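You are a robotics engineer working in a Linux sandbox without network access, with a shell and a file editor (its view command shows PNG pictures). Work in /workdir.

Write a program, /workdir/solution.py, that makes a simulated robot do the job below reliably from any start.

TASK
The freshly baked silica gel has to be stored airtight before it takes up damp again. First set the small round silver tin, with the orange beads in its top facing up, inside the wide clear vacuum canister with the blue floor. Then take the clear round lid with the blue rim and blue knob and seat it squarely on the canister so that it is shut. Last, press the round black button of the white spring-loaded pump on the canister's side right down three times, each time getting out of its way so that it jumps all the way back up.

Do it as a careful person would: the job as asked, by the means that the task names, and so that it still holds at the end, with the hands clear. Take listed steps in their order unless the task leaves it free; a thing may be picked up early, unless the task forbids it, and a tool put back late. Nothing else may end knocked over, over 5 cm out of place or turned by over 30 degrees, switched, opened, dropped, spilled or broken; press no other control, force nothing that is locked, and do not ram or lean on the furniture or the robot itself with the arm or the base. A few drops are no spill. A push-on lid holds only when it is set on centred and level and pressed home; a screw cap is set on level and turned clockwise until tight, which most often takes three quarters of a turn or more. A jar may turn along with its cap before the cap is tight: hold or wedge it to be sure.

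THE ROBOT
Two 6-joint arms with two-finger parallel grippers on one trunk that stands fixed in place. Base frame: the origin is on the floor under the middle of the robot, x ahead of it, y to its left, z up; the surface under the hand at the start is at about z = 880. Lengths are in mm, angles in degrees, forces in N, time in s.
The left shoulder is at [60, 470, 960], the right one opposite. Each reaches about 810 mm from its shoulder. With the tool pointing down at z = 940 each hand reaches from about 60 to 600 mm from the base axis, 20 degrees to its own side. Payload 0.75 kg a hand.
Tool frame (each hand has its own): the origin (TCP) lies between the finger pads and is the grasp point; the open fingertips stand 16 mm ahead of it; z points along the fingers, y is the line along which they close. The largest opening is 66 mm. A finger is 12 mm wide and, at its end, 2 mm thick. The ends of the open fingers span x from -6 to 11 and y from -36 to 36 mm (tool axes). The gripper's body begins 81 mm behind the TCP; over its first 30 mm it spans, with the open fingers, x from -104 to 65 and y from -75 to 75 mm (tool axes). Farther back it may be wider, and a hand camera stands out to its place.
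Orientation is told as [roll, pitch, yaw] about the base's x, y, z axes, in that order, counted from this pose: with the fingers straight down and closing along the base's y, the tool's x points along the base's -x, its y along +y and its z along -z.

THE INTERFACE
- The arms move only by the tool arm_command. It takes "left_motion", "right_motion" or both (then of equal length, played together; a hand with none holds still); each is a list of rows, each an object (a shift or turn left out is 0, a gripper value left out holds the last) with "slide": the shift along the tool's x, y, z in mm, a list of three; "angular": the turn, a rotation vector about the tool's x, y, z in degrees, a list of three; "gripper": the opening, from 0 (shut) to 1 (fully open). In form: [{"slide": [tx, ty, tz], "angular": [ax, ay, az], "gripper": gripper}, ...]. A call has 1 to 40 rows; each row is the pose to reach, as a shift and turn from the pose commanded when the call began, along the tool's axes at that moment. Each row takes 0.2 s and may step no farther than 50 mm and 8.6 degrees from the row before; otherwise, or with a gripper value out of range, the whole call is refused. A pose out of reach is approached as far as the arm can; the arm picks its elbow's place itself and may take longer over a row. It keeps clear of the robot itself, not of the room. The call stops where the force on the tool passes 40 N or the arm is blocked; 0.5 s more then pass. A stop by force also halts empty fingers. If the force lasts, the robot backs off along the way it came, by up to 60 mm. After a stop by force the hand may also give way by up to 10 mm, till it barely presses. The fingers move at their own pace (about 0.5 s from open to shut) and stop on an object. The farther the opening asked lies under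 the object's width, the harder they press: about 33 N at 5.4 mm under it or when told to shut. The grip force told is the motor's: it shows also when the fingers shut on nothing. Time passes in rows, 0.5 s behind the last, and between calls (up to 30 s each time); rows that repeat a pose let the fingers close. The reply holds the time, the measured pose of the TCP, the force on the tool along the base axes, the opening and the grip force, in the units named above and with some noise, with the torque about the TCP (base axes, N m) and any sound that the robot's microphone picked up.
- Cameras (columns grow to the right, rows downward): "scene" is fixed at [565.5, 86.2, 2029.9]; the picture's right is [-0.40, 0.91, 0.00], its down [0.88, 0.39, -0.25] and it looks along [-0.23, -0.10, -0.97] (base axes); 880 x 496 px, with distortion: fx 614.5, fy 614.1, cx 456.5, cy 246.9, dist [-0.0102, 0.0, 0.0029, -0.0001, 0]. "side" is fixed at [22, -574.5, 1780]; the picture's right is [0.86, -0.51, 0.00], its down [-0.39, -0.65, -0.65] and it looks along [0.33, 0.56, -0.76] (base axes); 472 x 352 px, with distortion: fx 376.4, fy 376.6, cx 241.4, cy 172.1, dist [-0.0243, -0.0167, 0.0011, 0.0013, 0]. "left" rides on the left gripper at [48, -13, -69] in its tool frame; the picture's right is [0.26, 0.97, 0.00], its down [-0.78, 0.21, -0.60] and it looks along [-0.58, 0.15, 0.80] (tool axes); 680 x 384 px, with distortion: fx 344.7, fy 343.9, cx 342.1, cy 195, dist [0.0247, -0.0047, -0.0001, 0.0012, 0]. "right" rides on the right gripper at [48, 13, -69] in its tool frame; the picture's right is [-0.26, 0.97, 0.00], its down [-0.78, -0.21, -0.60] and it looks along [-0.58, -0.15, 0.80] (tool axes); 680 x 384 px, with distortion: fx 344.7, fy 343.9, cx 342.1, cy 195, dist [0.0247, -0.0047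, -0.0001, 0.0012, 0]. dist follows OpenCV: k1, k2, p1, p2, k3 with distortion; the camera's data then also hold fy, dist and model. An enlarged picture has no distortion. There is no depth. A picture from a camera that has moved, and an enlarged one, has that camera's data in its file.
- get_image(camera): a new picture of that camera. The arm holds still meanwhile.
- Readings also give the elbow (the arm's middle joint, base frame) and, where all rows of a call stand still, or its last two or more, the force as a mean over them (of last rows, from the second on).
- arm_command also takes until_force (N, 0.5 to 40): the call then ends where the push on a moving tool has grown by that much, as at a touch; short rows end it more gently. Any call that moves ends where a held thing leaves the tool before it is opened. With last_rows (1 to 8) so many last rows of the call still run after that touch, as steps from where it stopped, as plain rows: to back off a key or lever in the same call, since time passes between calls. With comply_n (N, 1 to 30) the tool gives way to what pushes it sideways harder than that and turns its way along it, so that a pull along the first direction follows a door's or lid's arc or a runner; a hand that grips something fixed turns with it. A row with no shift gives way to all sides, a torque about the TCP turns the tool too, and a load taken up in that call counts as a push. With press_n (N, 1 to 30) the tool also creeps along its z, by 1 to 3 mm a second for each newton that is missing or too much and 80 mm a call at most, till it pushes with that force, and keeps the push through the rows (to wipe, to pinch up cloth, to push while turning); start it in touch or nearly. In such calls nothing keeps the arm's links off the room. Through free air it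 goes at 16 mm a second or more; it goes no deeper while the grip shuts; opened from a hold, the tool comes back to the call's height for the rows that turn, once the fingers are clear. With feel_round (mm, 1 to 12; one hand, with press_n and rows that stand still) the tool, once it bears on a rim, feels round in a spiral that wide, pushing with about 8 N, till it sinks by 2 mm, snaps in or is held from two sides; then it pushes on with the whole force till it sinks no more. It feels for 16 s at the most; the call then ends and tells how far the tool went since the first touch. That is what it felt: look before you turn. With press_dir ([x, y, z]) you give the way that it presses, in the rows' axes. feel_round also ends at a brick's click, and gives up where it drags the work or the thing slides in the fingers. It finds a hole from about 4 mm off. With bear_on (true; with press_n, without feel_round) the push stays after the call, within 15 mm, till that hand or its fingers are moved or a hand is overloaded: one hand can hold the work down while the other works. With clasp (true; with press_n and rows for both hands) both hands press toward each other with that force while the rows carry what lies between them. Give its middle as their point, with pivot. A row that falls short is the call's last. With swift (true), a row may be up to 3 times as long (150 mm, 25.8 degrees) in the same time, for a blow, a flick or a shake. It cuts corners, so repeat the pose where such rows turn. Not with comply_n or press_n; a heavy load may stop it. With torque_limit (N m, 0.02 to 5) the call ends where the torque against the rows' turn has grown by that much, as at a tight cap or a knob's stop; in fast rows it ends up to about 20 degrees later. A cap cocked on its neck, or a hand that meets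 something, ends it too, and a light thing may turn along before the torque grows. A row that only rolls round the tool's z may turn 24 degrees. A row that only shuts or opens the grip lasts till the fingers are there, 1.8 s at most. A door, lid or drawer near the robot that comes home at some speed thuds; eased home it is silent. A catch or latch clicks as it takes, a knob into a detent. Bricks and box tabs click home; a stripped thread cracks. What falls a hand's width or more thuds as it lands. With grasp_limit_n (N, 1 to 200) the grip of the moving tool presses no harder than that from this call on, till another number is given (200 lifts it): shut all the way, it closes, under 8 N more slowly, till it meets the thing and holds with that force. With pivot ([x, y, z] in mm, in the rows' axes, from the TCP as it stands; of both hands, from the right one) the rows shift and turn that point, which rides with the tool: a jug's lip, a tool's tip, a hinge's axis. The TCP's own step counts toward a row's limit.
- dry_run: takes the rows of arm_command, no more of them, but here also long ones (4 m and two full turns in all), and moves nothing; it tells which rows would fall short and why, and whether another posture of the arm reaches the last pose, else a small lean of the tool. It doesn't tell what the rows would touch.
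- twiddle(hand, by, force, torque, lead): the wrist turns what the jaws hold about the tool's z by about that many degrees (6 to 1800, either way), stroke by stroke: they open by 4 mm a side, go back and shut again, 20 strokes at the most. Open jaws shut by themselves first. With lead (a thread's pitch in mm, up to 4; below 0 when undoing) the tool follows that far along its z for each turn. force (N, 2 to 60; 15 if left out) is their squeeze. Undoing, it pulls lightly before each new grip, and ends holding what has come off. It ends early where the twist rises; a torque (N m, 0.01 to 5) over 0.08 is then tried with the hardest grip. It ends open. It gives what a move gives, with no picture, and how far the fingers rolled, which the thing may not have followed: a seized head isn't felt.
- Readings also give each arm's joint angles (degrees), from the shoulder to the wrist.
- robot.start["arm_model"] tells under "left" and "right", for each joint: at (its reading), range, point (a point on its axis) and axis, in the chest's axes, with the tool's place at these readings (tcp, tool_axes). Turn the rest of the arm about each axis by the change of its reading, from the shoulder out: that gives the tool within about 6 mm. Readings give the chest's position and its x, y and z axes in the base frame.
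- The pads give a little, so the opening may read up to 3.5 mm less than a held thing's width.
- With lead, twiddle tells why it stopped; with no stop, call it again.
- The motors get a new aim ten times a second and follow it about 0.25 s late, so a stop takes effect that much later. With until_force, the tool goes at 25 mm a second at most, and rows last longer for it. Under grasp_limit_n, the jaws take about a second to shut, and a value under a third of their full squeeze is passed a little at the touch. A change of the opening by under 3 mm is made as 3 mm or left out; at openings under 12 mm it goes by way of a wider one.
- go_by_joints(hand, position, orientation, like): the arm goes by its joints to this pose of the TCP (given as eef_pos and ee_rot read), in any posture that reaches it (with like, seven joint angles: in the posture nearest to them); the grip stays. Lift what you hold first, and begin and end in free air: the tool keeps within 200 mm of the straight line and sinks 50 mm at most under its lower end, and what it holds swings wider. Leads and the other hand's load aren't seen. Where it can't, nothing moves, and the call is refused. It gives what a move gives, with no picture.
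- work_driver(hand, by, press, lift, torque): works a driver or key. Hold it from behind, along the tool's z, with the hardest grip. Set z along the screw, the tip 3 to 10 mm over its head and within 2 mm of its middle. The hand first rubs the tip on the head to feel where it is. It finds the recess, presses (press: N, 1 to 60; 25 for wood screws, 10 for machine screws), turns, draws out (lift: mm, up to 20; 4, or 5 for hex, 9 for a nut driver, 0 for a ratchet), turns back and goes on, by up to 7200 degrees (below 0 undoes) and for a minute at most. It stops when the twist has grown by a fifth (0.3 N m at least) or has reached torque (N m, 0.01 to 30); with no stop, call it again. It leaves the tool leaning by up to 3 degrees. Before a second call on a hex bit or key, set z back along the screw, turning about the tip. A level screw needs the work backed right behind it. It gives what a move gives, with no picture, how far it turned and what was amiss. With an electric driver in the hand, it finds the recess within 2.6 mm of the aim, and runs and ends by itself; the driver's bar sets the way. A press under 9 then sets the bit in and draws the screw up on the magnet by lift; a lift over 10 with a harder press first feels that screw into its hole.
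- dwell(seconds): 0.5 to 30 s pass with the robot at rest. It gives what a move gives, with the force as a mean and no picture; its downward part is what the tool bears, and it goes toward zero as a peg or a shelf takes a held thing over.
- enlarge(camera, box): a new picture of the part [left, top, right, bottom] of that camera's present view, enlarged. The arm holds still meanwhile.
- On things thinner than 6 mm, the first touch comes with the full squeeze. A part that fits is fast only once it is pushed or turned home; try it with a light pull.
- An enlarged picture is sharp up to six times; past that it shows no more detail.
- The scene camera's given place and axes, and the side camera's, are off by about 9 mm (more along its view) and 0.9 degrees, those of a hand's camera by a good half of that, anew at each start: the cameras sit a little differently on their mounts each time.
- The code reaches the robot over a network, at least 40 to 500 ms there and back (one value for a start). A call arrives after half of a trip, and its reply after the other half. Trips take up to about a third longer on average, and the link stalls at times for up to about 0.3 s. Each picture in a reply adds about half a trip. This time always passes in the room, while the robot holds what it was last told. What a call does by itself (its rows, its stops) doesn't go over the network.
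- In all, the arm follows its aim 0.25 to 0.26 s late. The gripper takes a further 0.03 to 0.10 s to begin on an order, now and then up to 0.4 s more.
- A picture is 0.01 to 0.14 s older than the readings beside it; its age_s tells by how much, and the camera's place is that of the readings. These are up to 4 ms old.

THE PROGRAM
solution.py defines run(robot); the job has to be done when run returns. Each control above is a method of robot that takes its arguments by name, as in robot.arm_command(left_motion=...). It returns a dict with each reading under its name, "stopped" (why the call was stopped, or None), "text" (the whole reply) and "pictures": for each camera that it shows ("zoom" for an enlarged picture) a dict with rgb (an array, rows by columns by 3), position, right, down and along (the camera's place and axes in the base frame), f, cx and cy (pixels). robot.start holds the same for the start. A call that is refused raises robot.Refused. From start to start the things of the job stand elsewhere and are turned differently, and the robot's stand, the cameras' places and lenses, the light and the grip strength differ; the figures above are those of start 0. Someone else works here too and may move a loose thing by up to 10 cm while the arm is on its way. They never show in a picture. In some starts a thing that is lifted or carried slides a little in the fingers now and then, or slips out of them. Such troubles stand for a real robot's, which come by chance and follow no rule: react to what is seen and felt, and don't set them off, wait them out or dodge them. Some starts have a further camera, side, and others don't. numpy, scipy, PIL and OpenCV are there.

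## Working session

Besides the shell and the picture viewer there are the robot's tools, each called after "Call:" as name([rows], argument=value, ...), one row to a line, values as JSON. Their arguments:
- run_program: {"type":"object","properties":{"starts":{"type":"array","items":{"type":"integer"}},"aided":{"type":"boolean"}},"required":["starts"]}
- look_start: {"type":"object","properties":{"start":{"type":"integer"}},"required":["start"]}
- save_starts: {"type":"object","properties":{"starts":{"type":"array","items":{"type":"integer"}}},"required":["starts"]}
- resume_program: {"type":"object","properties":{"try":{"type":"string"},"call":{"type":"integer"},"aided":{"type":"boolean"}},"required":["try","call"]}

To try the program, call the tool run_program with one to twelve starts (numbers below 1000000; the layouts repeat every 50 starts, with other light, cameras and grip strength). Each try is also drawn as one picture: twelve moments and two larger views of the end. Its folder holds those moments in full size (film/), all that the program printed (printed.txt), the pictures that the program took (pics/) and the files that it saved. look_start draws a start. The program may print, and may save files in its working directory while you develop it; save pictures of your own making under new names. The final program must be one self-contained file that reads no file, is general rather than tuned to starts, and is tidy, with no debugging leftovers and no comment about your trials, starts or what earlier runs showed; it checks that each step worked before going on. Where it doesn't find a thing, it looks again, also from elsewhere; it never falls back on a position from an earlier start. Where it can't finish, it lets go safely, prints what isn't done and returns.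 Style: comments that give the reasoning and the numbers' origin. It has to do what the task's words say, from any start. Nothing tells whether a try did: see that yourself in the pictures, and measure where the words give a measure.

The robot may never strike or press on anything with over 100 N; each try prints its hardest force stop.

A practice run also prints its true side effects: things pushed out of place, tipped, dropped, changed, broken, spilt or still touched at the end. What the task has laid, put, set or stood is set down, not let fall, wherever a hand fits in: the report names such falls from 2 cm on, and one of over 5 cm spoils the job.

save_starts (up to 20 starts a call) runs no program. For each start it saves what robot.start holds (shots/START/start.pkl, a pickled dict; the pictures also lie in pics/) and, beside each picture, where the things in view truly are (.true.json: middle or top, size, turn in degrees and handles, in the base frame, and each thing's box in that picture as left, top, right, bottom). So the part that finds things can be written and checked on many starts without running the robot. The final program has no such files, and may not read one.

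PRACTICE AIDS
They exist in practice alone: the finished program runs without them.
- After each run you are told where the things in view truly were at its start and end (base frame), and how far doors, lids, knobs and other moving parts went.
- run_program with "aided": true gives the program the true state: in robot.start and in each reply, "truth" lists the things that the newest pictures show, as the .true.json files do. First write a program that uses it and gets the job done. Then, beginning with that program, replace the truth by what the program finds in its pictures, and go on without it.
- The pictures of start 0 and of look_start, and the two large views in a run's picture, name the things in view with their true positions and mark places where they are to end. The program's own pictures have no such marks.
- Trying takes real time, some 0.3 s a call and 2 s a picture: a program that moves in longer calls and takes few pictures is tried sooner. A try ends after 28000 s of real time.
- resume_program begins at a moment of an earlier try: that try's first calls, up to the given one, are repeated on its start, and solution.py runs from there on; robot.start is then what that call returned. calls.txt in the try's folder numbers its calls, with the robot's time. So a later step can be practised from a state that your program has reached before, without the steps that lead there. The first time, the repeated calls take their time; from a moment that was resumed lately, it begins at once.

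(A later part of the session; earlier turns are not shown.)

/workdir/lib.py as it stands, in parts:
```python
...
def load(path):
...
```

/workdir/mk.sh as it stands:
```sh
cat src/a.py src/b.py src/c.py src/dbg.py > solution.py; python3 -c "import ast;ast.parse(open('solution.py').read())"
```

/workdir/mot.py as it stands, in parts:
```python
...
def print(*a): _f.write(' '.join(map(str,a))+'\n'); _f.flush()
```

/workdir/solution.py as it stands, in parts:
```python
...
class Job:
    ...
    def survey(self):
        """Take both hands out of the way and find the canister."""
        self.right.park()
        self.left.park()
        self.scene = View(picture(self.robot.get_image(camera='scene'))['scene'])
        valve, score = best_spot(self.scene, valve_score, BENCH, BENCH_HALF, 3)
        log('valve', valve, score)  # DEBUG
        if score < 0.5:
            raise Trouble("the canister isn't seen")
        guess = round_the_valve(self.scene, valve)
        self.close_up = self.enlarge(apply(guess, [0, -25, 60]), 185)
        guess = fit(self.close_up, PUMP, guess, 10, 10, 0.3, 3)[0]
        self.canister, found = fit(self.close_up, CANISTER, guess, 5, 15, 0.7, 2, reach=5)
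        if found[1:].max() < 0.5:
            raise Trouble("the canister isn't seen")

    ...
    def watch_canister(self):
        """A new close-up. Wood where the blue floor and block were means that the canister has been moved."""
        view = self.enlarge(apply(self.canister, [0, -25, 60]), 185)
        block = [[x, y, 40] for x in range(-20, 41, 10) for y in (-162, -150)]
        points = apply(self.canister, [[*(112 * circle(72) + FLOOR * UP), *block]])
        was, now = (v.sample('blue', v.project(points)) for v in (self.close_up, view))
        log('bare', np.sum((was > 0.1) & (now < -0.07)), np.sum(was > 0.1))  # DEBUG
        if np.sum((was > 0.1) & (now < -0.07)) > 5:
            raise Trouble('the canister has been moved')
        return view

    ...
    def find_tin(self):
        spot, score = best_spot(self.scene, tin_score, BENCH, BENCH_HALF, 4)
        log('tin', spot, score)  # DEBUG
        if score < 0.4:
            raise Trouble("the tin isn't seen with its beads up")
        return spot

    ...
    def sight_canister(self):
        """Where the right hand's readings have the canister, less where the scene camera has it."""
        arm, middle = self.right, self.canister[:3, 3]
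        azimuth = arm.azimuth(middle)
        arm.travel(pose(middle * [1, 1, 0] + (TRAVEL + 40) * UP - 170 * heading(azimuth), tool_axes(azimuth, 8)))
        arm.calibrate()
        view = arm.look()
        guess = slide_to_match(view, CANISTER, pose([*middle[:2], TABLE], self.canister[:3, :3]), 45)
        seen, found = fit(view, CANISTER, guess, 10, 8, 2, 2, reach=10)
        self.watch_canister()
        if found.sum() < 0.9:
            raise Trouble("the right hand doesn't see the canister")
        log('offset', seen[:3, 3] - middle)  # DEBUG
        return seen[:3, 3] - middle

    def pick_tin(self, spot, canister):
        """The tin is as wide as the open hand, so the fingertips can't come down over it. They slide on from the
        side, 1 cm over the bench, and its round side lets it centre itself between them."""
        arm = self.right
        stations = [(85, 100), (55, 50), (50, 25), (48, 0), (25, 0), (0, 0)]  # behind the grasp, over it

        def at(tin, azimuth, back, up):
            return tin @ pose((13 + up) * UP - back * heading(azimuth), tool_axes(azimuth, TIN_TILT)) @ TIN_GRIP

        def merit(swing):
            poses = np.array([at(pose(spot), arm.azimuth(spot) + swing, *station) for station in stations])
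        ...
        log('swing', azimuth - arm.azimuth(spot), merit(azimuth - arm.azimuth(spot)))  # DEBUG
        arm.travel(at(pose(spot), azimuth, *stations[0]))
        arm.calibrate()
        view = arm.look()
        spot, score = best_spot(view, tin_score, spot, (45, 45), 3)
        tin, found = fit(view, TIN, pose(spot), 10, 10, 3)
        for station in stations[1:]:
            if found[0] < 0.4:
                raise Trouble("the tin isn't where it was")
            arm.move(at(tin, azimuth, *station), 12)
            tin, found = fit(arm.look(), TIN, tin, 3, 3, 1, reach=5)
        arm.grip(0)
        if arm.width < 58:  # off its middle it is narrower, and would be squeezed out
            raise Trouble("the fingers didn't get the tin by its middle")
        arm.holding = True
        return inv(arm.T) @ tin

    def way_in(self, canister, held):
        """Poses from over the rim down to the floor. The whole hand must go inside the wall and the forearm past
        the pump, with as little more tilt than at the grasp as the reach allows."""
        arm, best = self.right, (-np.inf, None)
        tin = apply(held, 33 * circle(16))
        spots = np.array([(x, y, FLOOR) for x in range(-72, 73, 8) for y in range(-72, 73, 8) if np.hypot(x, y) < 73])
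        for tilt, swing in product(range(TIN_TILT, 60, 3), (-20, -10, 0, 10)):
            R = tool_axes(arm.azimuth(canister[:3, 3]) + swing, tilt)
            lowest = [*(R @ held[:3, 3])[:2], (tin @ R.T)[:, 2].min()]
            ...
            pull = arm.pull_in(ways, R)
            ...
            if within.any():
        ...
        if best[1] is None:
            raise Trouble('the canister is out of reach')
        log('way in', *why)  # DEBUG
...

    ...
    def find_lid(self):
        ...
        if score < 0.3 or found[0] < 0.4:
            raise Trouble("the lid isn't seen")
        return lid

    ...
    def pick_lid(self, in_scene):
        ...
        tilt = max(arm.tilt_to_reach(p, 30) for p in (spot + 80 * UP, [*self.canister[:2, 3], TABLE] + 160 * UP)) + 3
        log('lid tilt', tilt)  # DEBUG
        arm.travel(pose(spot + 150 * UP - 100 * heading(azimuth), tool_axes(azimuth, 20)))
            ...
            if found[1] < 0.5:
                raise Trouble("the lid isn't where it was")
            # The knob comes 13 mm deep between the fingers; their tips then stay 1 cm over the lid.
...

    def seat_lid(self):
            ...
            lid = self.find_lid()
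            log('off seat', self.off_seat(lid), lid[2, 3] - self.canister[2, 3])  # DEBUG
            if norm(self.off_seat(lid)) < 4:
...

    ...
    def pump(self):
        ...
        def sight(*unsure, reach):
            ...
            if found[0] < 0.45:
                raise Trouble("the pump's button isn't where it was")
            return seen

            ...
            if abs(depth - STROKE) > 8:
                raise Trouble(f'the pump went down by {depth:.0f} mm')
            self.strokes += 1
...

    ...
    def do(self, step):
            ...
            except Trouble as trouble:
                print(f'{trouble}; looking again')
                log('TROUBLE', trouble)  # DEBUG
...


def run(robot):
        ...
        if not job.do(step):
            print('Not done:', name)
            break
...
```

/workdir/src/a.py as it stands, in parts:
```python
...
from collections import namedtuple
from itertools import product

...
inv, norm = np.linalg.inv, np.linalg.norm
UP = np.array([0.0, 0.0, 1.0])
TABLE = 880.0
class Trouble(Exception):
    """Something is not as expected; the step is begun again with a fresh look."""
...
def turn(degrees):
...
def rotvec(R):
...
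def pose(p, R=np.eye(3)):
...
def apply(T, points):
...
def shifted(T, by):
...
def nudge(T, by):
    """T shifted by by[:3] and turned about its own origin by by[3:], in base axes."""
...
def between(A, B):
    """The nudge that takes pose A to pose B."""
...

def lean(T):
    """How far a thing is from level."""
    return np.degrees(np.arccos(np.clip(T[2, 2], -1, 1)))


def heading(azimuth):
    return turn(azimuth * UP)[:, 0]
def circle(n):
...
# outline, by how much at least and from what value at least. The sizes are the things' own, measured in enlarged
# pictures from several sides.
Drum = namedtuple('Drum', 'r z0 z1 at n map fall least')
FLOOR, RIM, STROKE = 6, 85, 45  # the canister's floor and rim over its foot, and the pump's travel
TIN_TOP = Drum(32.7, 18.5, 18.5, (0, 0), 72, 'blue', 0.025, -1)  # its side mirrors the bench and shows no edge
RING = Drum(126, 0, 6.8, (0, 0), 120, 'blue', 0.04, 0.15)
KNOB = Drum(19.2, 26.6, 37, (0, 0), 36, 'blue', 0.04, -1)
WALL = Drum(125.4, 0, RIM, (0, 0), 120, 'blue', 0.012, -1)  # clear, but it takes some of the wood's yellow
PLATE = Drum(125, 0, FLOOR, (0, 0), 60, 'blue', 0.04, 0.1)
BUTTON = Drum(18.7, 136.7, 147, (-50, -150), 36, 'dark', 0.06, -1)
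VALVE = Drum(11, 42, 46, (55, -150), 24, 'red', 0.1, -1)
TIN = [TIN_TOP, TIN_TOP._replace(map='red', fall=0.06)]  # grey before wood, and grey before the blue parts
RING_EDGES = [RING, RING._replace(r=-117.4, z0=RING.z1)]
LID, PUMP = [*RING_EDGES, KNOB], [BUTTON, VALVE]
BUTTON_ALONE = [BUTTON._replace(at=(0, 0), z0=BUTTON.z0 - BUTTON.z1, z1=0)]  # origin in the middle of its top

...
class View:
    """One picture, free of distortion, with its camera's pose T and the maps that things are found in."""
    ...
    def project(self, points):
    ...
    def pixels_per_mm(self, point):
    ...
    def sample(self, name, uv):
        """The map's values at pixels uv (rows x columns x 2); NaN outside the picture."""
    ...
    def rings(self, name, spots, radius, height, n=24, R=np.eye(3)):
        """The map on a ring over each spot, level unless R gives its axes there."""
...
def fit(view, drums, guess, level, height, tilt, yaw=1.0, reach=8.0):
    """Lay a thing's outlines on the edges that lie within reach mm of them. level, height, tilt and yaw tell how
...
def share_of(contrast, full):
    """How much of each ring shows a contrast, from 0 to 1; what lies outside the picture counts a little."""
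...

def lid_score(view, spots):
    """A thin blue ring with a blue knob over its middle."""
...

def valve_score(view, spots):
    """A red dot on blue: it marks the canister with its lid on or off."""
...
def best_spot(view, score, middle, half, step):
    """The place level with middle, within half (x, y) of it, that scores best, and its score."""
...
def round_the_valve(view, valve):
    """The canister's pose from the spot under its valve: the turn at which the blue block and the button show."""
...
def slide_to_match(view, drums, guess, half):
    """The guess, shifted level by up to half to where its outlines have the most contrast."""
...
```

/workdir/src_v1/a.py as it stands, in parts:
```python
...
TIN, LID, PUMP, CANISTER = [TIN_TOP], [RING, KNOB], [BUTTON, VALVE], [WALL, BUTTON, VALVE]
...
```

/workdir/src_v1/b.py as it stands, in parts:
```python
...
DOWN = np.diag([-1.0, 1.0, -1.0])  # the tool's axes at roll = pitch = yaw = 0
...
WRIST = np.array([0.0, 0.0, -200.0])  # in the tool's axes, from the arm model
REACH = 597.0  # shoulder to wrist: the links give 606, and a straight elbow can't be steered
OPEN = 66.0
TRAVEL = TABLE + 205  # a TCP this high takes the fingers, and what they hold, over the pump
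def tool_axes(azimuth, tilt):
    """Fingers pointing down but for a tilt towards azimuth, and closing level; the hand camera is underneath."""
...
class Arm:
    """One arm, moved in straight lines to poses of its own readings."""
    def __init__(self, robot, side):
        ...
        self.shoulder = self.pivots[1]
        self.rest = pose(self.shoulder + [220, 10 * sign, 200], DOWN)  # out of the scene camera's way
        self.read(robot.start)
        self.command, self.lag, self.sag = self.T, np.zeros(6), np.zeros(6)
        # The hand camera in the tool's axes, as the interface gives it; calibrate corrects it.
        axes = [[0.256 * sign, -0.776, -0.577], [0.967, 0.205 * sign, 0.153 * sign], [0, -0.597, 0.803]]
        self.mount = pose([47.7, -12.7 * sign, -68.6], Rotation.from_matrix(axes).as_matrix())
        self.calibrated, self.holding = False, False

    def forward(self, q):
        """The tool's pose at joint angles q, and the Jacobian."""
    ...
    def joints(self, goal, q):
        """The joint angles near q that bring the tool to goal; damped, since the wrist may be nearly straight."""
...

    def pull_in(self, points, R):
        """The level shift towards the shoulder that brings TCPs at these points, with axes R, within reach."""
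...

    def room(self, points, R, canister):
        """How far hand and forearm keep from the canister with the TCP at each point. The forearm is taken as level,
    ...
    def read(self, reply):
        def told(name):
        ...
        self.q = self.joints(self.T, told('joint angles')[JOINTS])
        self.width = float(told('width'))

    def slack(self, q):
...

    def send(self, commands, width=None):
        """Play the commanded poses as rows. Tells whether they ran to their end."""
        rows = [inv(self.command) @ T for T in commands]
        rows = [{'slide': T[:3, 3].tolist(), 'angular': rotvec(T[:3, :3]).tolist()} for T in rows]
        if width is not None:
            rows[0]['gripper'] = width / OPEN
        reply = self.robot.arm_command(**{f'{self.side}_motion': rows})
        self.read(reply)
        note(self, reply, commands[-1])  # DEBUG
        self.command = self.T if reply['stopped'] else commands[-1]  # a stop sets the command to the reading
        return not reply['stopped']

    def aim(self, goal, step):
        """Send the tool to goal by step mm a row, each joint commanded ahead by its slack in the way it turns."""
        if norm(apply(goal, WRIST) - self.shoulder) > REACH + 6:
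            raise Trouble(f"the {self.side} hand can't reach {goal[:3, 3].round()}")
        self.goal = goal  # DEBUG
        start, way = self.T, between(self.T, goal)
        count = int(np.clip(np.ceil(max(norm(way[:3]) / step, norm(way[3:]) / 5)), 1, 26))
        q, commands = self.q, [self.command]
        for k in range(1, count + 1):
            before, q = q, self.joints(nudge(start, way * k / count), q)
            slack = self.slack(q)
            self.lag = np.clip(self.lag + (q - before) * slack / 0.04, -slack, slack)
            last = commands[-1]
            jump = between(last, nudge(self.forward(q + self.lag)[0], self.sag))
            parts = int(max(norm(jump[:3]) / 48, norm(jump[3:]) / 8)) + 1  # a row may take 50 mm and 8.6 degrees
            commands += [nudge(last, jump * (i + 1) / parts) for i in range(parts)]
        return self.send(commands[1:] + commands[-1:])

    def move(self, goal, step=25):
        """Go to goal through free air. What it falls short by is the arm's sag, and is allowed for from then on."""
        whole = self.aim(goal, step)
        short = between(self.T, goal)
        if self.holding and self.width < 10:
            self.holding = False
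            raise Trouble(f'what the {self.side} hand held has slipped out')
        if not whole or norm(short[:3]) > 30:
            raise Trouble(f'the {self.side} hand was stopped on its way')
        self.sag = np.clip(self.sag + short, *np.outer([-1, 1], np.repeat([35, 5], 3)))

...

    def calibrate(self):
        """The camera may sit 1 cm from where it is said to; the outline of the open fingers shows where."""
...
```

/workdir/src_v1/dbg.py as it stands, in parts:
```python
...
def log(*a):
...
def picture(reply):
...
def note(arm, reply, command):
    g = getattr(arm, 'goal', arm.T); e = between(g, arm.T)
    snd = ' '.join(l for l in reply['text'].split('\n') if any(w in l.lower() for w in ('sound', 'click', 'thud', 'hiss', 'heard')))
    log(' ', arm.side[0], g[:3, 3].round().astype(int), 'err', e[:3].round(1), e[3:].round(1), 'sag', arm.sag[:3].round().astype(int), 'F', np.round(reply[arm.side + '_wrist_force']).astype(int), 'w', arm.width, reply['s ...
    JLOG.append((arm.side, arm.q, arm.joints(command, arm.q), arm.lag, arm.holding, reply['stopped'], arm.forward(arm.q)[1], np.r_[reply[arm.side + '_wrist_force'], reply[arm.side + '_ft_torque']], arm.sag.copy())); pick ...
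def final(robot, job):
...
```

```bash
cd /workdir && cat > t6.py <<'EOF'
from lib import *
import warnings; warnings.simplefilter('ignore')
for run in sorted(glob.glob('runs/01[56]_start*')):
    can = None; out = []
    for p in sorted(glob.glob(run + '/fit_*.pkl')):
        v, T, tr = load(p)
        if v.T[2, 3] < 1600: continue
        if p.endswith('can.pkl') and can is None:
            can, sh = fit(v, [WALL, PLATE, *PUMP], T, 5, 15, .7, 2, reach=5); can_true = np.array(tr['vacuum canister inside']['top']) - 6 * UP
            P, sh = fit(v, PUMP, can, 3, .01, .01, 1, reach=5)
            print(run, 'planar - full', between(can, P)[[0, 1, 5]]); cur = can
        if p.endswith('lid.pkl'):
            true = np.array(tr['canister lid']['centre']) - 18 * UP - (np.array(tr['vacuum canister inside']['top']) - 6 * UP)
            if norm(true[:2]) > 100 or true[2] > 88: continue
            moved = np.array(tr['vacuum canister inside']['top']) - 6 * UP - can_true
            P, shp = fit(v, PUMP, can, 3, .01, .01, 1, reach=5)
            g = P @ pose([0, 0, RIM + 1])
            L, sh = fit(v, RING_EDGES, slide_to_match(v, RING_EDGES, g, 40), 4, 1, 0.5, reach=4)
            print('   ', p[-11:-8], 'moved', moved[:2], 'seen', (P - can)[:2, 3].round(1), shp, 'true off', true[:2], 'seen', (L - P)[:2, 3].round(1), 'vs first', (L - can)[:2, 3].round(1), sh)
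EOF
python3 t6.py; cat > t7.py <<'EOF'
from lib import *
import warnings; warnings.simplefilter('ignore')
for p in sorted(glob.glob('runs/01[56]_start*/fit_*tin.pkl'))[::2]:
    v, T, tr = load(p)
    g = nudge(T, np.array([1.5, -1.5, 1, .5, .5, 0]))
    A, sa = fit(v, TIN[:1], g, 3, 3, 1, reach=5); B, sb = fit(v, TIN, g, 3, 3, 1, reach=5)
    print(p[9:-8], sa, sb, between(A, B)[:5].round(1))
EOF
python3 t7.py | head -50
```

```text
runs/015_start1 planar - full [-0.02  0.09  0.01]
    030 moved [0. 0.] seen [-0.3 -0.2] [1. 1.] true off [-1.  0.] seen [-0.9  1.1] vs first [-1.2  0.8] [0.75 0.82]
    033 moved [-1.  1.] seen [-1.3  0.6] [1. 1.] true off [0. 0.] seen [-0.6  1.2] vs first [-1.9  1.8] [0.85 1.  ]
runs/016_start19 planar - full [-0.57  0.28  0.21]
runs/016_start2 planar - full [ 0.11  0.11 -0.04]
    024 moved [0. 0.] seen [0.4 0.1] [1. 1.] true off [1. 0.] seen [-0.6  0.5] vs first [-0.2  0.6] [0.74 0.91]
    027 moved [0. 0.] seen [0.4 0.2] [0.81 1.  ] true off [0. 0.] seen [-1.6  0.8] vs first [-1.2  1. ] [0.84 1.  ]
runs/016_start22 planar - full [ 0.16 -0.02 -0.06]
    024 moved [ 1. -1.] seen [ 0.7 -0.7] [1. 1.] true off [0. 0.] seen [ 0.1 -0.6] vs first [ 0.9 -1.3] [0.78 0.82]
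    027 moved [ 1. -1.] seen [ 1.1 -0.8] [1. 1.] true off [0. 0.] seen [-0.6 -0. ] vs first [ 0.5 -0.8] [0.88 1.  ]
runs/016_start30 planar - full [-0.24  0.12  0.09]
    031 moved [0. 0.] seen [ 0.1 -0.3] [1. 1.] true off [ 1. -1.] seen [ 0.3 -0.7] vs first [ 0.4 -1. ] [0.68 0.79]
    034 moved [ 1. -1.] seen [ 1.  -0.9] [1. 1.] true off [0. 0.] seen [-0.5 -0.1] vs first [ 0.5 -1. ] [0.82 0.97]
runs/016_start5 planar - full [-0.52  0.16  0.19]
    031 moved [0. 0.] seen [-0.4  0.2] [0.78 1.  ] true off [-9. 13.] seen [-9.4 13.5] vs first [-9.8 13.7] [0.64 0.98]
    040 moved [0. 0.] seen [-0.2 -0.1] [1. 1.] true off [0. 0.] seen [-0.7  0.3] vs first [-0.9  0.2] [0.48 0.82]
    043 moved [ 0. -1.] seen [ 0.  -0.3] [0.75 1.  ] true off [0. 0.] seen [-0.6  0.2] vs first [-0.6 -0.1] [0.68 0.97]
runs/016_start8 planar - full [ 0.13  0.22 -0.04]
    043 moved [0. 0.] seen [-0.5  0.3] [1.   0.54] true off [  2. -27.] seen [  2.1 -27.3] vs first [  1.6 -27. ] [0.47 0.76]
    051 moved [  3. -12.] seen [-0.2  1.6] [0.08 0.  ] true off [  0. -30.] seen [  3.1 -43.3] vs first [  2.9 -41.7] [0.48 0.69]
start1/fit_004 [0.93] [0.93 0.  ] [0. 0. 0. 0. 0.]
start1/fit_006 [0.] [0.   0.03] [-0.4  0.4 -0.7  0.   0.1]
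start1/fit_011 [0.99] [0.99 0.  ] [0. 0. 0. 0. 0.]
start1/fit_013 [0.69] [0.71 0.  ] [ 0.2  0.  -0.1 -0.  -0. ]
start1/fit_015 [0.54] [0.53 0.  ] [ 0.6  0.1 -0.3  0.  -0.2]
start19/fit_004 [1.] [1. 0.] [0. 0. 0. 0. 0.]
start19/fit_009 [0.9] [0.9 0. ] [0. 0. 0. 0. 0.]
start19/fit_011 [0.6] [0.6  0.38] [ 0.  -0.1  0.1 -0.  -0.1]
start19/fit_016 [0.9] [0.9 0. ] [ 0.  0. -0.  0.  0.]
start19/fit_018 [0.6] [0.6  0.36] [ 0.  -0.   0.1  0.  -0.1]
start19/fit_023 [0.9] [0.9 0. ] [-0. -0.  0. -0. -0.]
start19/fit_025 [0.64] [0.58 0.38] [ 0.2  1.5 -1.6  0.1  1.8]
start19/fit_030 [0.89] [0.89 0.  ] [-0. -0.  0. -0.  0.]
start19/fit_032 [0.57] [0.57 0.38] [-0.   0.  -0.  -0.   0.1]
start19/fit_037 [0.89] [0.89 0.  ] [ 0.  0. -0. -0. -0.]
start19/fit_039 [0.58] [0.58 0.36] [-0. -0.  0.  0. -0.]
start19/fit_044 [0.89] [0.89 0.  ] [0. 0. 0. 0. 0.]
start19/fit_046 [0.64] [0.58 0.38] [-0.   1.  -1.4 -0.2  1.7]
start2/fit_004 [1.] [1. 0.] [0. 0. 0. 0. 0.]
start2/fit_006 [0.9] [0.9 0. ] [-0.  0.  0.  0. -0.]
start2/fit_008 [0.6] [0.6  0.08] [-0.  -0.  -0.  -0.1  0.1]
start2/fit_010 [0.24] [0.08 0.11] [ 2.  -0.4 -2.5 -1.3  1.3]
start22/fit_005 [0.96] [0.96 0.  ] [ 0.  0. -0.  0. -0.]
start22/fit_007 [0.69] [0.69 0.15] [-0.2  0.1  0.2  0.4  0. ]
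start22/fit_009 [0.5] [0.5  0.12] [ 0.2  0.3 -0.   0.3 -0.1]
start30/fit_004 [1.] [1. 0.] [0. 0. 0. 0. 0.]
start30/fit_006 [0.96] [0.96 0.  ] [ 0.  0. -0.  0.  0.]
start30/fit_008 [0.89] [0.89 0.  ] [ 0.  0. -0. -0. -0.]
start30/fit_010 [0.19] [0.18 0.03] [ 2.2  0.1 -0.2 -0.3 -0.6]
start5/fit_005 [1.] [1. 0.] [0. 0. 0. 0. 0.]
start5/fit_007 [1.] [1. 0.] [ 0.  0. -0.  0.  0.]
start5/fit_009 [0.64] [0.64 0.  ] [-0. -0.  0. -0.  0.]
start8/fit_004 [1.] [1. 0.] [0. 0. 0. 0. 0.]
start8/fit_009 [0.93] [0.93 0.  ] [0. 0. 0. 0. 0.]
start8/fit_011 [0.74] [0.74 0.  ] [-0.  0. -0. -0.  0.]
start8/fit_013 [0.75] [0.76 0.  ] [ 0.  0.  0.  0. -0.]
start8/fit_018 [0.94] [0.94 0.  ] [0. 0. 0. 0. 0.]
start8/fit_020 [0.76] [0.76 0.  ] [-0.1 -0.   0.  -0.   0. ]
start8/fit_022 [0.76] [0.76 0.  ] [ 0. -0. -0. -0. -0.]
start8/fit_024 [0.38] [0.35 0.06] [-1.4 -0.1  0.6  0.2  0.7]
```

```bash
cd /workdir && python3 - <<'EOF'
s = open('src/a.py').read()
s = s.replace('''def lean(T):
    """How far a thing is from level."""
    return np.degrees(np.arccos(np.clip(T[2, 2], -1, 1)))


''', '')
s = s.replace("LID, PUMP = [*RING_EDGES, KNOB], [BUTTON, VALVE]\n", "LID, PUMP, CANISTER = [*RING_EDGES, KNOB], [BUTTON, VALVE], [WALL, PLATE, BUTTON, VALVE]\n")
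a = s.index('def lid_score'); b = s.index('def valve_score')
s = s[:a] + '''def resting(spots, canister):
    """Place and axes of a lid that has come to lie with its middle over each spot: level on the bench or on the
    rim, or leaning with one edge on the bench and its underside on the rim (with its other edge on the wall, if
    it is too far off for that)."""
    away = (spots - canister[:3, 3]) * [1, 1, 0]
    apart = norm(away, axis=1) + 1e-6
    gap, slope = apart - WALL.r, 0.5
    for _ in range(5):
        slope = np.arctan2(RIM, np.abs(gap) + RING.r * np.cos(slope))
    slope = np.minimum(slope, np.arccos(np.clip(gap / RING.r, 0, 1))) * (gap > 0)
    height = np.where(gap > 0, RING.r * np.sin(slope), RIM)
    return spots + np.outer(height, UP), turn(np.cross(UP, away) * (np.degrees(slope) / apart)[:, None])


def lid_score(view, spots, R):
    """A thin blue ring with a blue knob over its middle."""
    ring, inside, outside = (view.rings('blue', spots, r, 5, 40, R) for r in (121.5, 108, 135))
    knob = view.rings('blue', spots, 10, KNOB.z1, 8, R)
    return share_of(ring - np.maximum(inside, outside), 0.15) * (0.7 + 0.3 * share_of(knob, 0.1))


''' + s[b:]
open('src/a.py', 'w').write(s)

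s = open('src/b.py').read()
s = s.replace('''        self.rest = pose(self.shoulder + [220, 10 * sign, 200], DOWN)  # out of the scene camera's way
        self.read(robot.start)
        self.command, self.lag, self.sag = self.T, np.zeros(6), np.zeros(6)
''', '''        self.sign, self.heard = sign, ''
        self.read(robot.start)
        self.goal = self.command = self.T
        self.lag, self.sag = np.zeros(6), np.zeros(6)
''')
s = s.replace('''        self.calibrated, self.holding = False, False
''', '''        self.calibrated = False
        self.held = None  # the pose, in the tool's axes, of what the hand holds
        self.home = None  # where the hand's thing first lay
        self.rise = 0.0  # by how much the readings are too high, as found at the last grasp
''')
a = s.index('    def pull_in'); b = s.index('    def room')
s = s[:a] + '''    def pull_in(self, points, R, reach=REACH):
        """The level shift towards the shoulder that brings TCPs at these points, with axes R, within reach."""
        wrist = points + R @ WRIST - self.shoulder
        level = wrist * [1, 1, 0]
        out = norm(level, axis=-1, keepdims=True)
        return -level / out * np.maximum(out - np.sqrt(reach ** 2 - wrist[..., 2:] ** 2), 0)

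    def reachable(self, T):
        return shifted(T, self.pull_in(T[:3, 3], T[:3, :3]))

    def tilt_to_reach(self, point, least, most, reach=REACH):
        """The least outward tilt with which the TCP gets to point: a tilted hand adds to the arm's length."""
        return next((tilt for tilt in range(least, most)
                     if not self.pull_in(point, tool_axes(self.azimuth(point), tilt), reach).any()), most)

    def carrying(self, spot):
        """The pose that has the held thing level at spot, with the fingers pointing away from the shoulder."""
        ahead = self.held[2, :3]
        R = turn((self.azimuth(spot) - np.degrees(np.arctan2(ahead[1], ahead[0]))) * UP)
        return pose(spot + self.rise * UP, R) @ inv(self.held)

''' + s[b:]
s = s.replace('''        self.width = float(told('width'))
''', '''        self.width, self.force = float(told('width')), told('wrist_force')
        self.heard += reply.get('heard') or ''
''')
a = s.index('    def send'); b = s.index('    def calibrate')
s = s[:a] + '''    def send(self, commands, width=None):
        """Play the commanded poses as rows. Tells whether they ran to their end."""
        rows = [inv(self.command) @ T for T in commands]
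        rows = [{'slide': T[:3, 3].tolist(), 'angular': rotvec(T[:3, :3]).tolist()} for T in rows]
        if width is not None:
            rows[0]['gripper'] = width / OPEN
        reply = self.robot.arm_command(**{f'{self.side}_motion': rows})
        self.read(reply)
        note(self, reply, commands[-1])  # DEBUG
        self.command = commands[-1]
        if reply['stopped']:
            self.goal = self.command = self.T  # a stop sets the command to the reading
        if self.held is not None and self.width < 20:
            self.held = None
            raise Trouble(f'what the {self.side} hand held has slipped out')
        return not reply['stopped']

    def aim(self, goal, step, start=None):
        """Send the tool to goal by step mm a row, each joint commanded ahead by its slack in the way it turns.
        The line begins where the tool is, or at start, so as to keep up a push."""
        if norm(apply(goal, WRIST) - self.shoulder) > REACH + 6:
            raise Trouble(f"the {self.side} hand can't reach {goal[:3, 3].round()}")
        start = self.T if start is None else start
        way, self.goal = between(start, goal), goal
        count = int(np.clip(np.ceil(max(norm(way[:3]) / step, norm(way[3:]) / 5)), 1, 26))
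        q, commands = self.joints(start, self.q), [self.command]
        for k in range(1, count + 1):
            before, q = q, self.joints(nudge(start, way * k / count), q)
            slack = self.slack(q)
            self.lag = np.clip(self.lag + (q - before) * slack / 0.04, -slack, slack)
            last = commands[-1]
            jump = between(last, nudge(self.forward(q + self.lag)[0], self.sag))
            parts = int(max(norm(jump[:3]) / 48, norm(jump[3:]) / 8)) + 1  # a row may take 50 mm and 8.6 degrees
            commands += [nudge(last, jump * (i + 1) / parts) for i in range(parts)]
        return self.send(commands[1:] + commands[-1:])

    def move(self, goal, step=25):
        """Go to goal through free air. What it falls short by is the arm's sag, and is allowed for from then on."""
        whole = self.aim(goal, step)
        short = between(self.T, goal)
        if not whole or norm(short[:3]) > 30:
            raise Trouble(f'the {self.side} hand was stopped on its way')
        self.sag = np.clip(self.sag + short, *np.outer([-1, 1], np.repeat([35, 5], 3)))

    def travel(self, goal, step=35):
        """Go to goal by way of a height that is above everything near the work."""
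        def raised(T):
            return self.reachable(shifted(T, max(TRAVEL - T[2, 3], 0) * UP))

        if self.T[2, 3] < TRAVEL - 15:
            self.move(raised(self.T), 20)
        if goal[2, 3] < TRAVEL - 15:
            self.move(raised(goal), step)
        self.move(self.reachable(goal), min(step, 20) if goal[2, 3] < TRAVEL - 15 else step)

    def park(self):
        """Out of the scene camera's way: open and by the shoulder, or with its load over its end of the bench."""
        if self.held is not None:
            goal = self.carrying(np.array([430, 450 * self.sign, TRAVEL - 30]))
        else:
            goal = pose(self.shoulder + [230, 5 * self.sign, 200], DOWN)
            if self.width < OPEN - 3:
                self.grip(OPEN)
        if norm(between(self.T, goal)) > 30:
            self.travel(goal)

    def touch_down(self, T):
        """Set the held thing down where T should have it. The arm gives way by about 2 mm a newton, so it stands
        firmly, and softly, once the tool stays 10 mm above its aim."""
        start = self.T
        for lower in (14, 24, 34):
            goal = shifted(T, -lower * UP)
            whole, start = self.aim(goal, 6, start), goal
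            if not whole or self.T[2, 3] > T[2, 3] + 18:
                raise Trouble(f'something is in the way under the {self.side} hand')
            if self.T[2, 3] > goal[2, 3] + 10:
                return
        raise Trouble(f'the {self.side} hand finds nothing to set down on')

    def push(self, touch, travel):
        """Push straight down from the pose touch, harder step by step, and yield the depth after each; the steps
        are small near the travel that is expected. What resists holds the soft arm back, so the aim is led on by
        what the tool fell short, sideways too. It ends short of the robot's own stop at 40 N."""
        lead, depth = between(self.T, self.goal) * [0, 0, 1, 0, 0, 0], touch[2, 3] - self.T[2, 3]
        for _ in range(16):
            goal = shifted(touch, -(max(depth, 0) + np.clip(travel + 3 - depth, 7, 20)) * UP)
            if self.force[2] > 36 or not self.aim(nudge(goal, lead), 10, self.goal):
                return
            lead += between(self.T, goal)
            depth = touch[2, 3] - self.T[2, 3]
            yield depth

    def grip(self, width):
        self.send([self.command] * 4, width)  # the fingers take 0.5 s and may begin 0.5 s late

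    def take(self, thing, width, height):
        """Shut the fingers on the thing at this pose, which is this wide and truly lies at this height."""
        self.grip(0)
        if abs(self.width - width) > 5:
            raise Trouble(f"the {self.side} hand didn't get its thing by the middle")
        self.held, self.rise = inv(self.T) @ thing, thing[2, 3] - height
        self.home = thing[:3, 3] if self.home is None else self.home

    def let_go(self):
        self.aim(self.T, 10)  # ease off, so that the hand doesn't sink when it opens
        self.held = None
        self.grip(OPEN)

    def look(self):
        view = View(picture(self.robot.get_image(camera=self.side))[self.side])
        view.T = self.T @ self.mount
        return view

''' + s[b:]
open('src/b.py', 'w').write(s)
EOF
cat > src/c.py <<'EOF'


# ---------------------------------------------------------------------------------------------------- the job

BENCH, BENCH_HALF = np.array([510, 0, TABLE]), (230, 640)  # the part of the bench that the hands reach
TIN_TILT = 35  # enough to reach into the canister; from 45 on the wrist would be straight at the tin
TIN_GRIP = pose([-2.8, 0, -16])  # from the middle of the fingertips to the TCP
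CATCH = 2.5  # the lid snaps home when it is no farther than this from the middle


class Job:
    def __init__(self, robot):
        self.robot, self.left, self.right = robot, Arm(robot, 'left'), Arm(robot, 'right')
        self.scene = self.close_up = self.canister = None
        self.shift = np.zeros(3)  # the correction of the scene camera's place
        self.shut, self.strokes = False, 0

    # Finding things

    def fixed_view(self, camera):
        view = View(picture(self.robot.get_image(camera=camera))[camera])
        view.T = shifted(view.T, self.shift * (camera == 'scene'))
        return view

    def enlarge(self, point, half):
        middle, half = self.scene.project(point), half * self.scene.pixels_per_mm(point)
        box = np.clip([middle - half, middle + half], 0, self.scene.size)
        view = View(picture(self.robot.enlarge(camera='scene', box=box.astype(int).ravel().tolist()))['zoom'])
        view.T = shifted(view.T, self.shift)
        return view

    def views(self):
        """The scene camera's picture, then ones from elsewhere: the side camera's, and the free hands' from above."""
        yield self.scene
        if 'side' in self.robot.start['pictures']:
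            yield self.fixed_view('side')
        for arm, inward in product((self.right, self.left), (45, 10)):
            if arm.held is None:
                azimuth = -inward * arm.sign
                arm.travel(pose(arm.shoulder + 270 * heading(azimuth) + 230 * UP, tool_axes(azimuth, 0)))
                view = arm.look()
                arm.park()
                yield view

    def sightings(self, score, least):
        """Each view in which some spot on the bench scores at least this, and that spot."""
        for view in self.views():
            spot, value = best_spot(view, score, BENCH, BENCH_HALF, 3.5)
            log('sighting', spot, value)  # DEBUG
            if value > least:
                yield view, spot

    def survey(self, is_open):
        """Take both hands out of the way and find the canister. A lid on it would pass for its wall, so then only
        the button and the valve tell how it has moved on the bench."""
        self.right.park()
        self.left.park()
        self.scene = self.fixed_view('scene')
        guesses = (round_the_valve(view, valve) for view, valve in self.sightings(valve_score, 0.5))
        for guess in chain([] if is_open else [self.canister], guesses):
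            self.close_up = self.enlarge(apply(guess, [0, -25, 60]), 200)
            if not is_open:
                guess = self.canister @ flattened(inv(self.canister) @ guess)
            guess = slide_to_match(self.close_up, [PLATE, *PUMP], guess, 36)
            T, found = fit(self.close_up, PUMP, guess, 10, 10 if is_open else 0.01, 0.01, 3)
            if is_open:
                T, found = fit(self.close_up, CANISTER, T, 5, 15, 0.7, 2, reach=5)
            if found[0] > 0.5 and found.sum() > (2 if is_open else 0.8):
                self.canister = T
                return
        raise Trouble("the canister isn't seen")

    def watch_canister(self):
        """A new close-up. Wood where the blue floor and block were means that the canister has been moved."""
        view = self.enlarge(apply(self.canister, [0, -25, 60]), 200)
        block = [[x, y, 40] for x in range(-20, 41, 10) for y in (-162, -150)]
        points = apply(self.canister, [[*(112 * circle(72) + FLOOR * UP), *block]])
        was, now = (v.sample('blue', v.project(points)) for v in (self.close_up, view))
        log('bare', np.sum((was > 0.1) & (now < -0.07)), np.sum(was > 0.1))  # DEBUG
        if np.sum((was > 0.1) & (now < -0.07)) > 5:
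            raise Trouble('the canister has been moved')
        return view

    def align_scene(self):
        """Shift the scene camera so that it has the canister where the right hand has it. The hand's camera is
        turned by some degrees from its reading; that shows as a tilt of the canister, and is taken out."""
        arm, middle = self.right, self.canister[:3, 3]
        azimuth = arm.azimuth(middle)
        arm.travel(pose(middle * [1, 1, 0] + (TRAVEL + 40) * UP - 170 * heading(azimuth), tool_axes(azimuth, 8)))
        arm.calibrate()
        view = arm.look()
        seen = slide_to_match(view, CANISTER, pose([*middle[:2], TABLE], self.canister[:3, :3]), 55)
        for reach in (14, 8):
            seen, found = fit(view, CANISTER, seen, 10, 10, 3, 3, reach=reach)
        self.watch_canister()
        if found.sum() < 1.2:
            raise Trouble("the right hand doesn't see the canister")
        hand = arm.T[:3, 3]
        level = hand + flattened(self.canister)[:3, :3] @ seen[:3, :3].T @ (seen[:3, 3] - hand)
        self.shift = np.array([*level[:2], TABLE]) - middle
        log('shift', self.shift, 'level', level)  # DEBUG
        self.canister = shifted(self.canister, self.shift)
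        for view in (self.scene, self.close_up):
            view.T = shifted(view.T, self.shift)

    # The tin

    def pick_tin(self, spot):
        """The tin is as wide as the open hand, so the fingertips can't come down over it. They slide on from the
        side, 1 cm over the bench, and its round side lets it centre itself between them."""
        arm = self.right
        stations = [(85, 100), (55, 50), (50, 25), (48, 0), (25, 0), (0, 0)]  # behind the grasp, over it

        def at(tin, azimuth, back, up):
            return tin @ pose((13 + up) * UP - back * heading(azimuth), tool_axes(azimuth, TIN_TILT)) @ TIN_GRIP

        def merit(swing):
            poses = np.array([at(pose(spot), arm.azimuth(spot) + swing, *station) for station in stations])
            return min(arm.room(poses[:, :3, 3], poses[0, :3, :3], self.canister).min(), 20) - 0.2 * abs(swing)

        azimuth = arm.azimuth(spot) + max(range(-60, 61, 5), key=merit)
        log('swing', azimuth - arm.azimuth(spot), merit(azimuth - arm.azimuth(spot)))  # DEBUG
        arm.travel(at(pose(spot), azimuth, *stations[0]))
        arm.calibrate()
        view = arm.look()
        tin, found = fit(view, TIN, pose(best_spot(view, tin_score, spot, (30, 30), 3)[0]), 10, 10, 3)
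        for station in stations[1:]:
            if found.sum() < 0.4:
                raise Trouble("the tin isn't where it was")
            arm.move(at(tin, azimuth, *station), 12)
            tin, found = fit(arm.look(), TIN, tin, 3, 3, 1, reach=5)
        arm.take(tin, 2 * TIN_TOP.r, TABLE)

    def way_in(self):
        """Poses from over the rim down to the floor. The whole hand must go inside the wall and the forearm past
        the pump, with as little more tilt than at the grasp as the reach allows."""
        arm, middle, best = self.right, self.canister[:3, 3], (-np.inf, None)
        tin = apply(arm.held, TIN_TOP.r * circle(16))
        spots = np.array([(x, y, 0) for x, y in product(range(-72, 73, 8), repeat=2) if np.hypot(x, y) < 73])
        for tilt, swing in product(range(TIN_TILT, 60, 3), (-20, -10, 0, 10)):
            R = tool_axes(arm.azimuth(middle) + swing, tilt)
            lowest = [*(R @ arm.held[:3, 3])[:2], (tin @ R.T)[:, 2].min() - FLOOR]
            ways = (middle + spots - lowest)[:, None] + np.outer([105, 70, 45, 20, 0], UP)
            pull = arm.pull_in(ways + arm.rise * UP, R)
            room = arm.room(ways + pull, R, self.canister).min(1)
            merit = np.minimum(room, 25) - 0.4 * (tilt - TIN_TILT) - 0.05 * (abs(swing) + norm(spots, axis=1))
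            merit[pull[:, -1].any(1) | (room < 3)] = -np.inf
            if merit.max() > best[0]:
                best = merit.max(), [pose(p + arm.rise * UP, R) for p in (ways + pull)[merit.argmax()]]
                why = tilt, swing, spots[merit.argmax()], room[merit.argmax()]  # DEBUG
        if best[1] is None:
            raise Trouble('the canister is out of reach')
        log('way in', *why)  # DEBUG
        return best[1]

    def store_tin(self):
        arm = self.right
        self.survey(True)
        if not self.shift.any():
            self.align_scene()
        if arm.held is None:
            spot = next((spot for _, spot in self.sightings(tin_score, 0.4)), None)
            if spot is None:
                raise Trouble("the tin isn't seen with its beads up")
            if norm((spot - self.canister[:3, 3])[:2]) < WALL.r:
                return True
            self.pick_tin(spot)
        way = self.way_in()
        arm.travel(shifted(way[0], (TRAVEL - way[0][2, 3]) * UP), 25)
        try:
            for T in way[:-1]:
                self.watch_canister()
                arm.move(T, 12)
            arm.touch_down(way[-1])
            arm.let_go()
        finally:
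            for T in way[::-1]:
                if T[2, 3] > arm.T[2, 3] + 10:
                    arm.move(T, 12)
        return False

    # The lid

    def find_lid(self):
        def score(view, spots):
            return lid_score(view, *resting(spots, self.canister))

        for view, spot in self.sightings(score, 0.3):
            (place,), (R,) = resting(spot[None], self.canister)
            lid, found = fit(self.enlarge(place, 160) if view is self.scene else view, LID, pose(place, R), 10, 8, 3)
            if found[:2].sum() > 0.7:
                return lid
        raise Trouble("the lid isn't seen")

    def off_seat(self, lid):
        return apply(inv(self.canister), lid[:3, 3]) - RIM * UP

    def pick_lid(self, lid):
        arm, spot = self.left, lid[:3, 3]
        azimuth = arm.azimuth(spot)
        # The tilt of the grasp has to do for the canister too. Past 60 degrees the camera would touch the lid.
        tilt = max(arm.tilt_to_reach(p, 30, 57) for p in (spot + 80 * UP, apply(self.canister, 160 * UP))) + 3
        log('lid tilt', tilt)  # DEBUG
        arm.travel(pose(spot + 150 * UP - 100 * heading(azimuth), tool_axes(azimuth, 20)))
        arm.calibrate()
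        view = arm.look()
        lid, found = fit(view, LID, slide_to_match(view, LID, lid, 50), 10, 10, 3, reach=12)
        for back, up in ((45, 55), (25, 25), (0, 0)):
            if found[2] < 0.35 or found.sum() < 0.9:
                raise Trouble("the lid isn't where it was")
            # The knob comes 13 mm deep between the fingers; their tips then stay 1 cm over the lid.
            grasp = pose((32 + up) * UP - back * heading(azimuth), tool_axes(azimuth, tilt)) @ pose(-3 * UP)
            arm.move(lid @ grasp, 12)
            lid, found = fit(arm.look(), LID, lid, 3, 3, 1, reach=6)
        arm.take(lid, 2 * KNOB.r, spot[2])

    def lid_miss(self):
        """How far the held lid, lying on the rim, is from the middle. Both are measured in one picture, so the
        camera's error cancels, and the lid's height and tilt are known to be the rim's."""
        view = self.watch_canister()
        self.canister = fit(view, PUMP, self.canister, 2, 0.01, 0.01, 0.5, reach=5)[0]
        guess = slide_to_match(view, RING_EDGES, self.canister @ pose((RIM + 1) * UP), 30)
        lid, found = fit(view, RING_EDGES, guess, 4, 1, 0.5, reach=4)
        if found.sum() < 0.6:
            raise Trouble("the lid isn't seen lying on the canister")
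        log('miss', self.off_seat(lid))  # DEBUG
        return (lid[:3, 3] - apply(self.canister, RIM * UP)) * [1, 1, 0]

    def centre_lid(self, seat, aside):
        """Lay the held lid on the rim, and lift and shift it till it lies aside from the middle, as near as the
        arm can be steered. Gives the hand's pose there."""
        arm = self.left
        for _ in range(4):
            arm.move(shifted(seat, 12 * UP), 12)
            arm.touch_down(seat)
            if 'snap' in arm.heard:
                break
            miss = self.lid_miss() - aside
            seat = pose(arm.T[:3, 3] - miss, seat[:3, :3])
            if norm(miss) < 0.6 * CATCH:
                break
        return pose(arm.T[:3, 3], seat[:3, :3])

    def seat_lid(self):
        arm = self.left
        self.survey(arm.held is not None)
        if arm.held is None:
            lid = self.find_lid()
            log('off seat', self.off_seat(lid))  # DEBUG
            if self.shut and norm(self.off_seat(lid)) < 8:
                return True
            self.shut = False
            self.pick_lid(lid)
        seat = arm.carrying(apply(self.canister, RIM * UP))
        away = self.canister[:3, :3] @ [-BUTTON.at[0], -BUTTON.at[1], 0] / norm(BUTTON.at)
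        for up, aside in ((85, 25), (40, 20)):  # the button leaves only 13 mm to a lid that comes straight down
            (arm.travel if up > 50 else arm.move)(arm.reachable(shifted(seat, up * UP + aside * away)), 25)
            self.watch_canister()
        arm.heard = ''
        for aside in [np.zeros(3)] * 2 + [*(CATCH * circle(5))]:  # if the middle won't do, feel round it
            seat = self.centre_lid(seat, aside)
            if 'snap' in arm.heard or any('snap' in arm.heard for _ in arm.push(seat, 0)):
                self.shut = True
                arm.let_go()
                arm.move(shifted(arm.T, 40 * UP - 35 * heading(arm.azimuth(seat[:3, 3]))), 15)
                return False
        raise Trouble("the lid doesn't snap home")

    # The pump

    def pump(self):
        arm = self.right
        self.survey(False)
        top = pose(apply(self.canister, [*BUTTON.at, BUTTON.z1]))
        azimuth, far = arm.azimuth(top[:3, 3]), top[:3, 3] + 45 * UP
        # A stretched arm reads its joints' friction as 25 N, which would bring on the force stop; a tilt bends it.
        R = tool_axes(azimuth, arm.tilt_to_reach(far, arm.tilt_to_reach(far, 25, 45, 520), 60, REACH - 15))

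        def at(back, up):
            """The fingertips' lower corner over the middle of the button."""
            return pose(top[:3, 3] + up * UP - back * heading(azimuth) - R @ [6, 0, 16], R)

        def sight(view, *unsure, reach):
            seen, found = fit(view, BUTTON_ALONE, top, *unsure, reach=reach)
            if found[0] < 0.45:
                raise Trouble("the pump's button isn't where it was")
            return seen

        arm.travel(pose(top[:3, 3] + 90 * UP - 90 * heading(azimuth), tool_axes(azimuth, 15)))
        view = arm.look()
        top = slide_to_match(view, BUTTON_ALONE, top, 36)
        top = sight(view, 10, 10, 2, reach=10)
        for back, up in ((25, 40), (0, 20)):
            arm.move(arm.reachable(at(back, up)))
            top = sight(arm.look(), 3, 3, 1, reach=6)
        arm.grip(0)
        while self.strokes < 3:
            arm.move(at(0, 12))
            top, depth = sight(arm.look(), 3, 3, 1, reach=6), 0
            for now in arm.push(at(0, 0), STROKE):
                stalled, depth = now > STROKE - 8 and now < depth + 0.7, now
                if stalled or depth > STROKE + 8:
                    break
            arm.move(at(0, 22), 30)
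            log('stroke', depth)  # DEBUG
            if abs(depth - STROKE) > 8:
                raise Trouble(f'the pump went down by {depth:.0f} mm')
            self.strokes += 1
            top = sight(arm.look(), 3, 3, 1, reach=6)  # it is only found here if it has come all the way up
        return True

    # Trouble

    def put_back(self):
        """Set what a hand holds down where it first lay, or a little farther off if the canister has come near."""
        for arm, clear in ((self.right, 230), (self.left, 265)):
            if arm.held is not None:
                away = (arm.home - self.canister[:3, 3]) * [1, 1, 0]
                T = arm.carrying(np.array([*self.canister[:2, 3], TABLE]) + away * max(1, clear / norm(away)))
                arm.travel(shifted(T, 20 * UP), 25)
                arm.touch_down(T)
                arm.let_go()

    def do(self, step):
        """A step looks afresh each time, and tells when it sees its work done. A grasp that has led to trouble
        twice is given up."""
        troubles = 0
        for _ in range(9):
            try:
                if troubles > 1:
                    troubles = 0
                    self.put_back()
                if step():
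                    return True
            except (Trouble, self.robot.Refused) as trouble:
                print(f'{trouble}; looking again')
                log('TROUBLE', trouble)  # DEBUG
                troubles = troubles + 1 if self.left.held is not None or self.right.held is not None else 0
        return False


def run(robot):
    job = Job(robot)
    steps = {'put the tin into the canister': job.store_tin, 'shut the lid': job.seat_lid,
             'press the pump three times': job.pump}
    for name, step in list(steps.items()):
        log('=====', step.__name__)  # DEBUG
        if not job.do(step):
            print('Not done:', ', '.join(steps))
            break
        del steps[name]
    for tidy in (job.put_back, job.right.park, job.left.park):
        try:
            tidy()
        except (Trouble, robot.Refused) as trouble:
            print('While clearing away:', trouble)
    final(robot, job)  # DEBUG
EOF
python3 - <<'EOF'
s = open('/workdir/src/a.py').read()
s = s.replace("from itertools import product", "from itertools import chain, product")
s = s.replace('''def heading(azimuth):''', '''def flattened(T):
    """T without its height and tilt."""
    return pose(T[:3, 3] * [1, 1, 0], turn(rotvec(T[:3, :3]) * UP))


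def heading(azimuth):''')
open('/workdir/src/a.py', 'w').write(s)
s = open('/workdir/src/dbg.py').read()
s = s.replace("arm.holding", "arm.held is not None")
s = s.replace("""    snd = ' '.join(l for l in reply['text'].split('\\n') if any(w in l.lower() for w in ('sound', 'click', 'thud', 'hiss', 'heard')))""", "    snd = 'HEARD ' + str(reply['heard']) if reply.get('heard') else ''")
s = s.replace("reply['stopped'] or '', snd)", "(reply['stopped'] or '')[:70], snd)")
open('/workdir/src/dbg.py', 'w').write(s)
EOF
sh mk.sh; python3 -m pyflakes solution.py 2>&1 | head
```

```text
python3.13: No module named pyflakes
```

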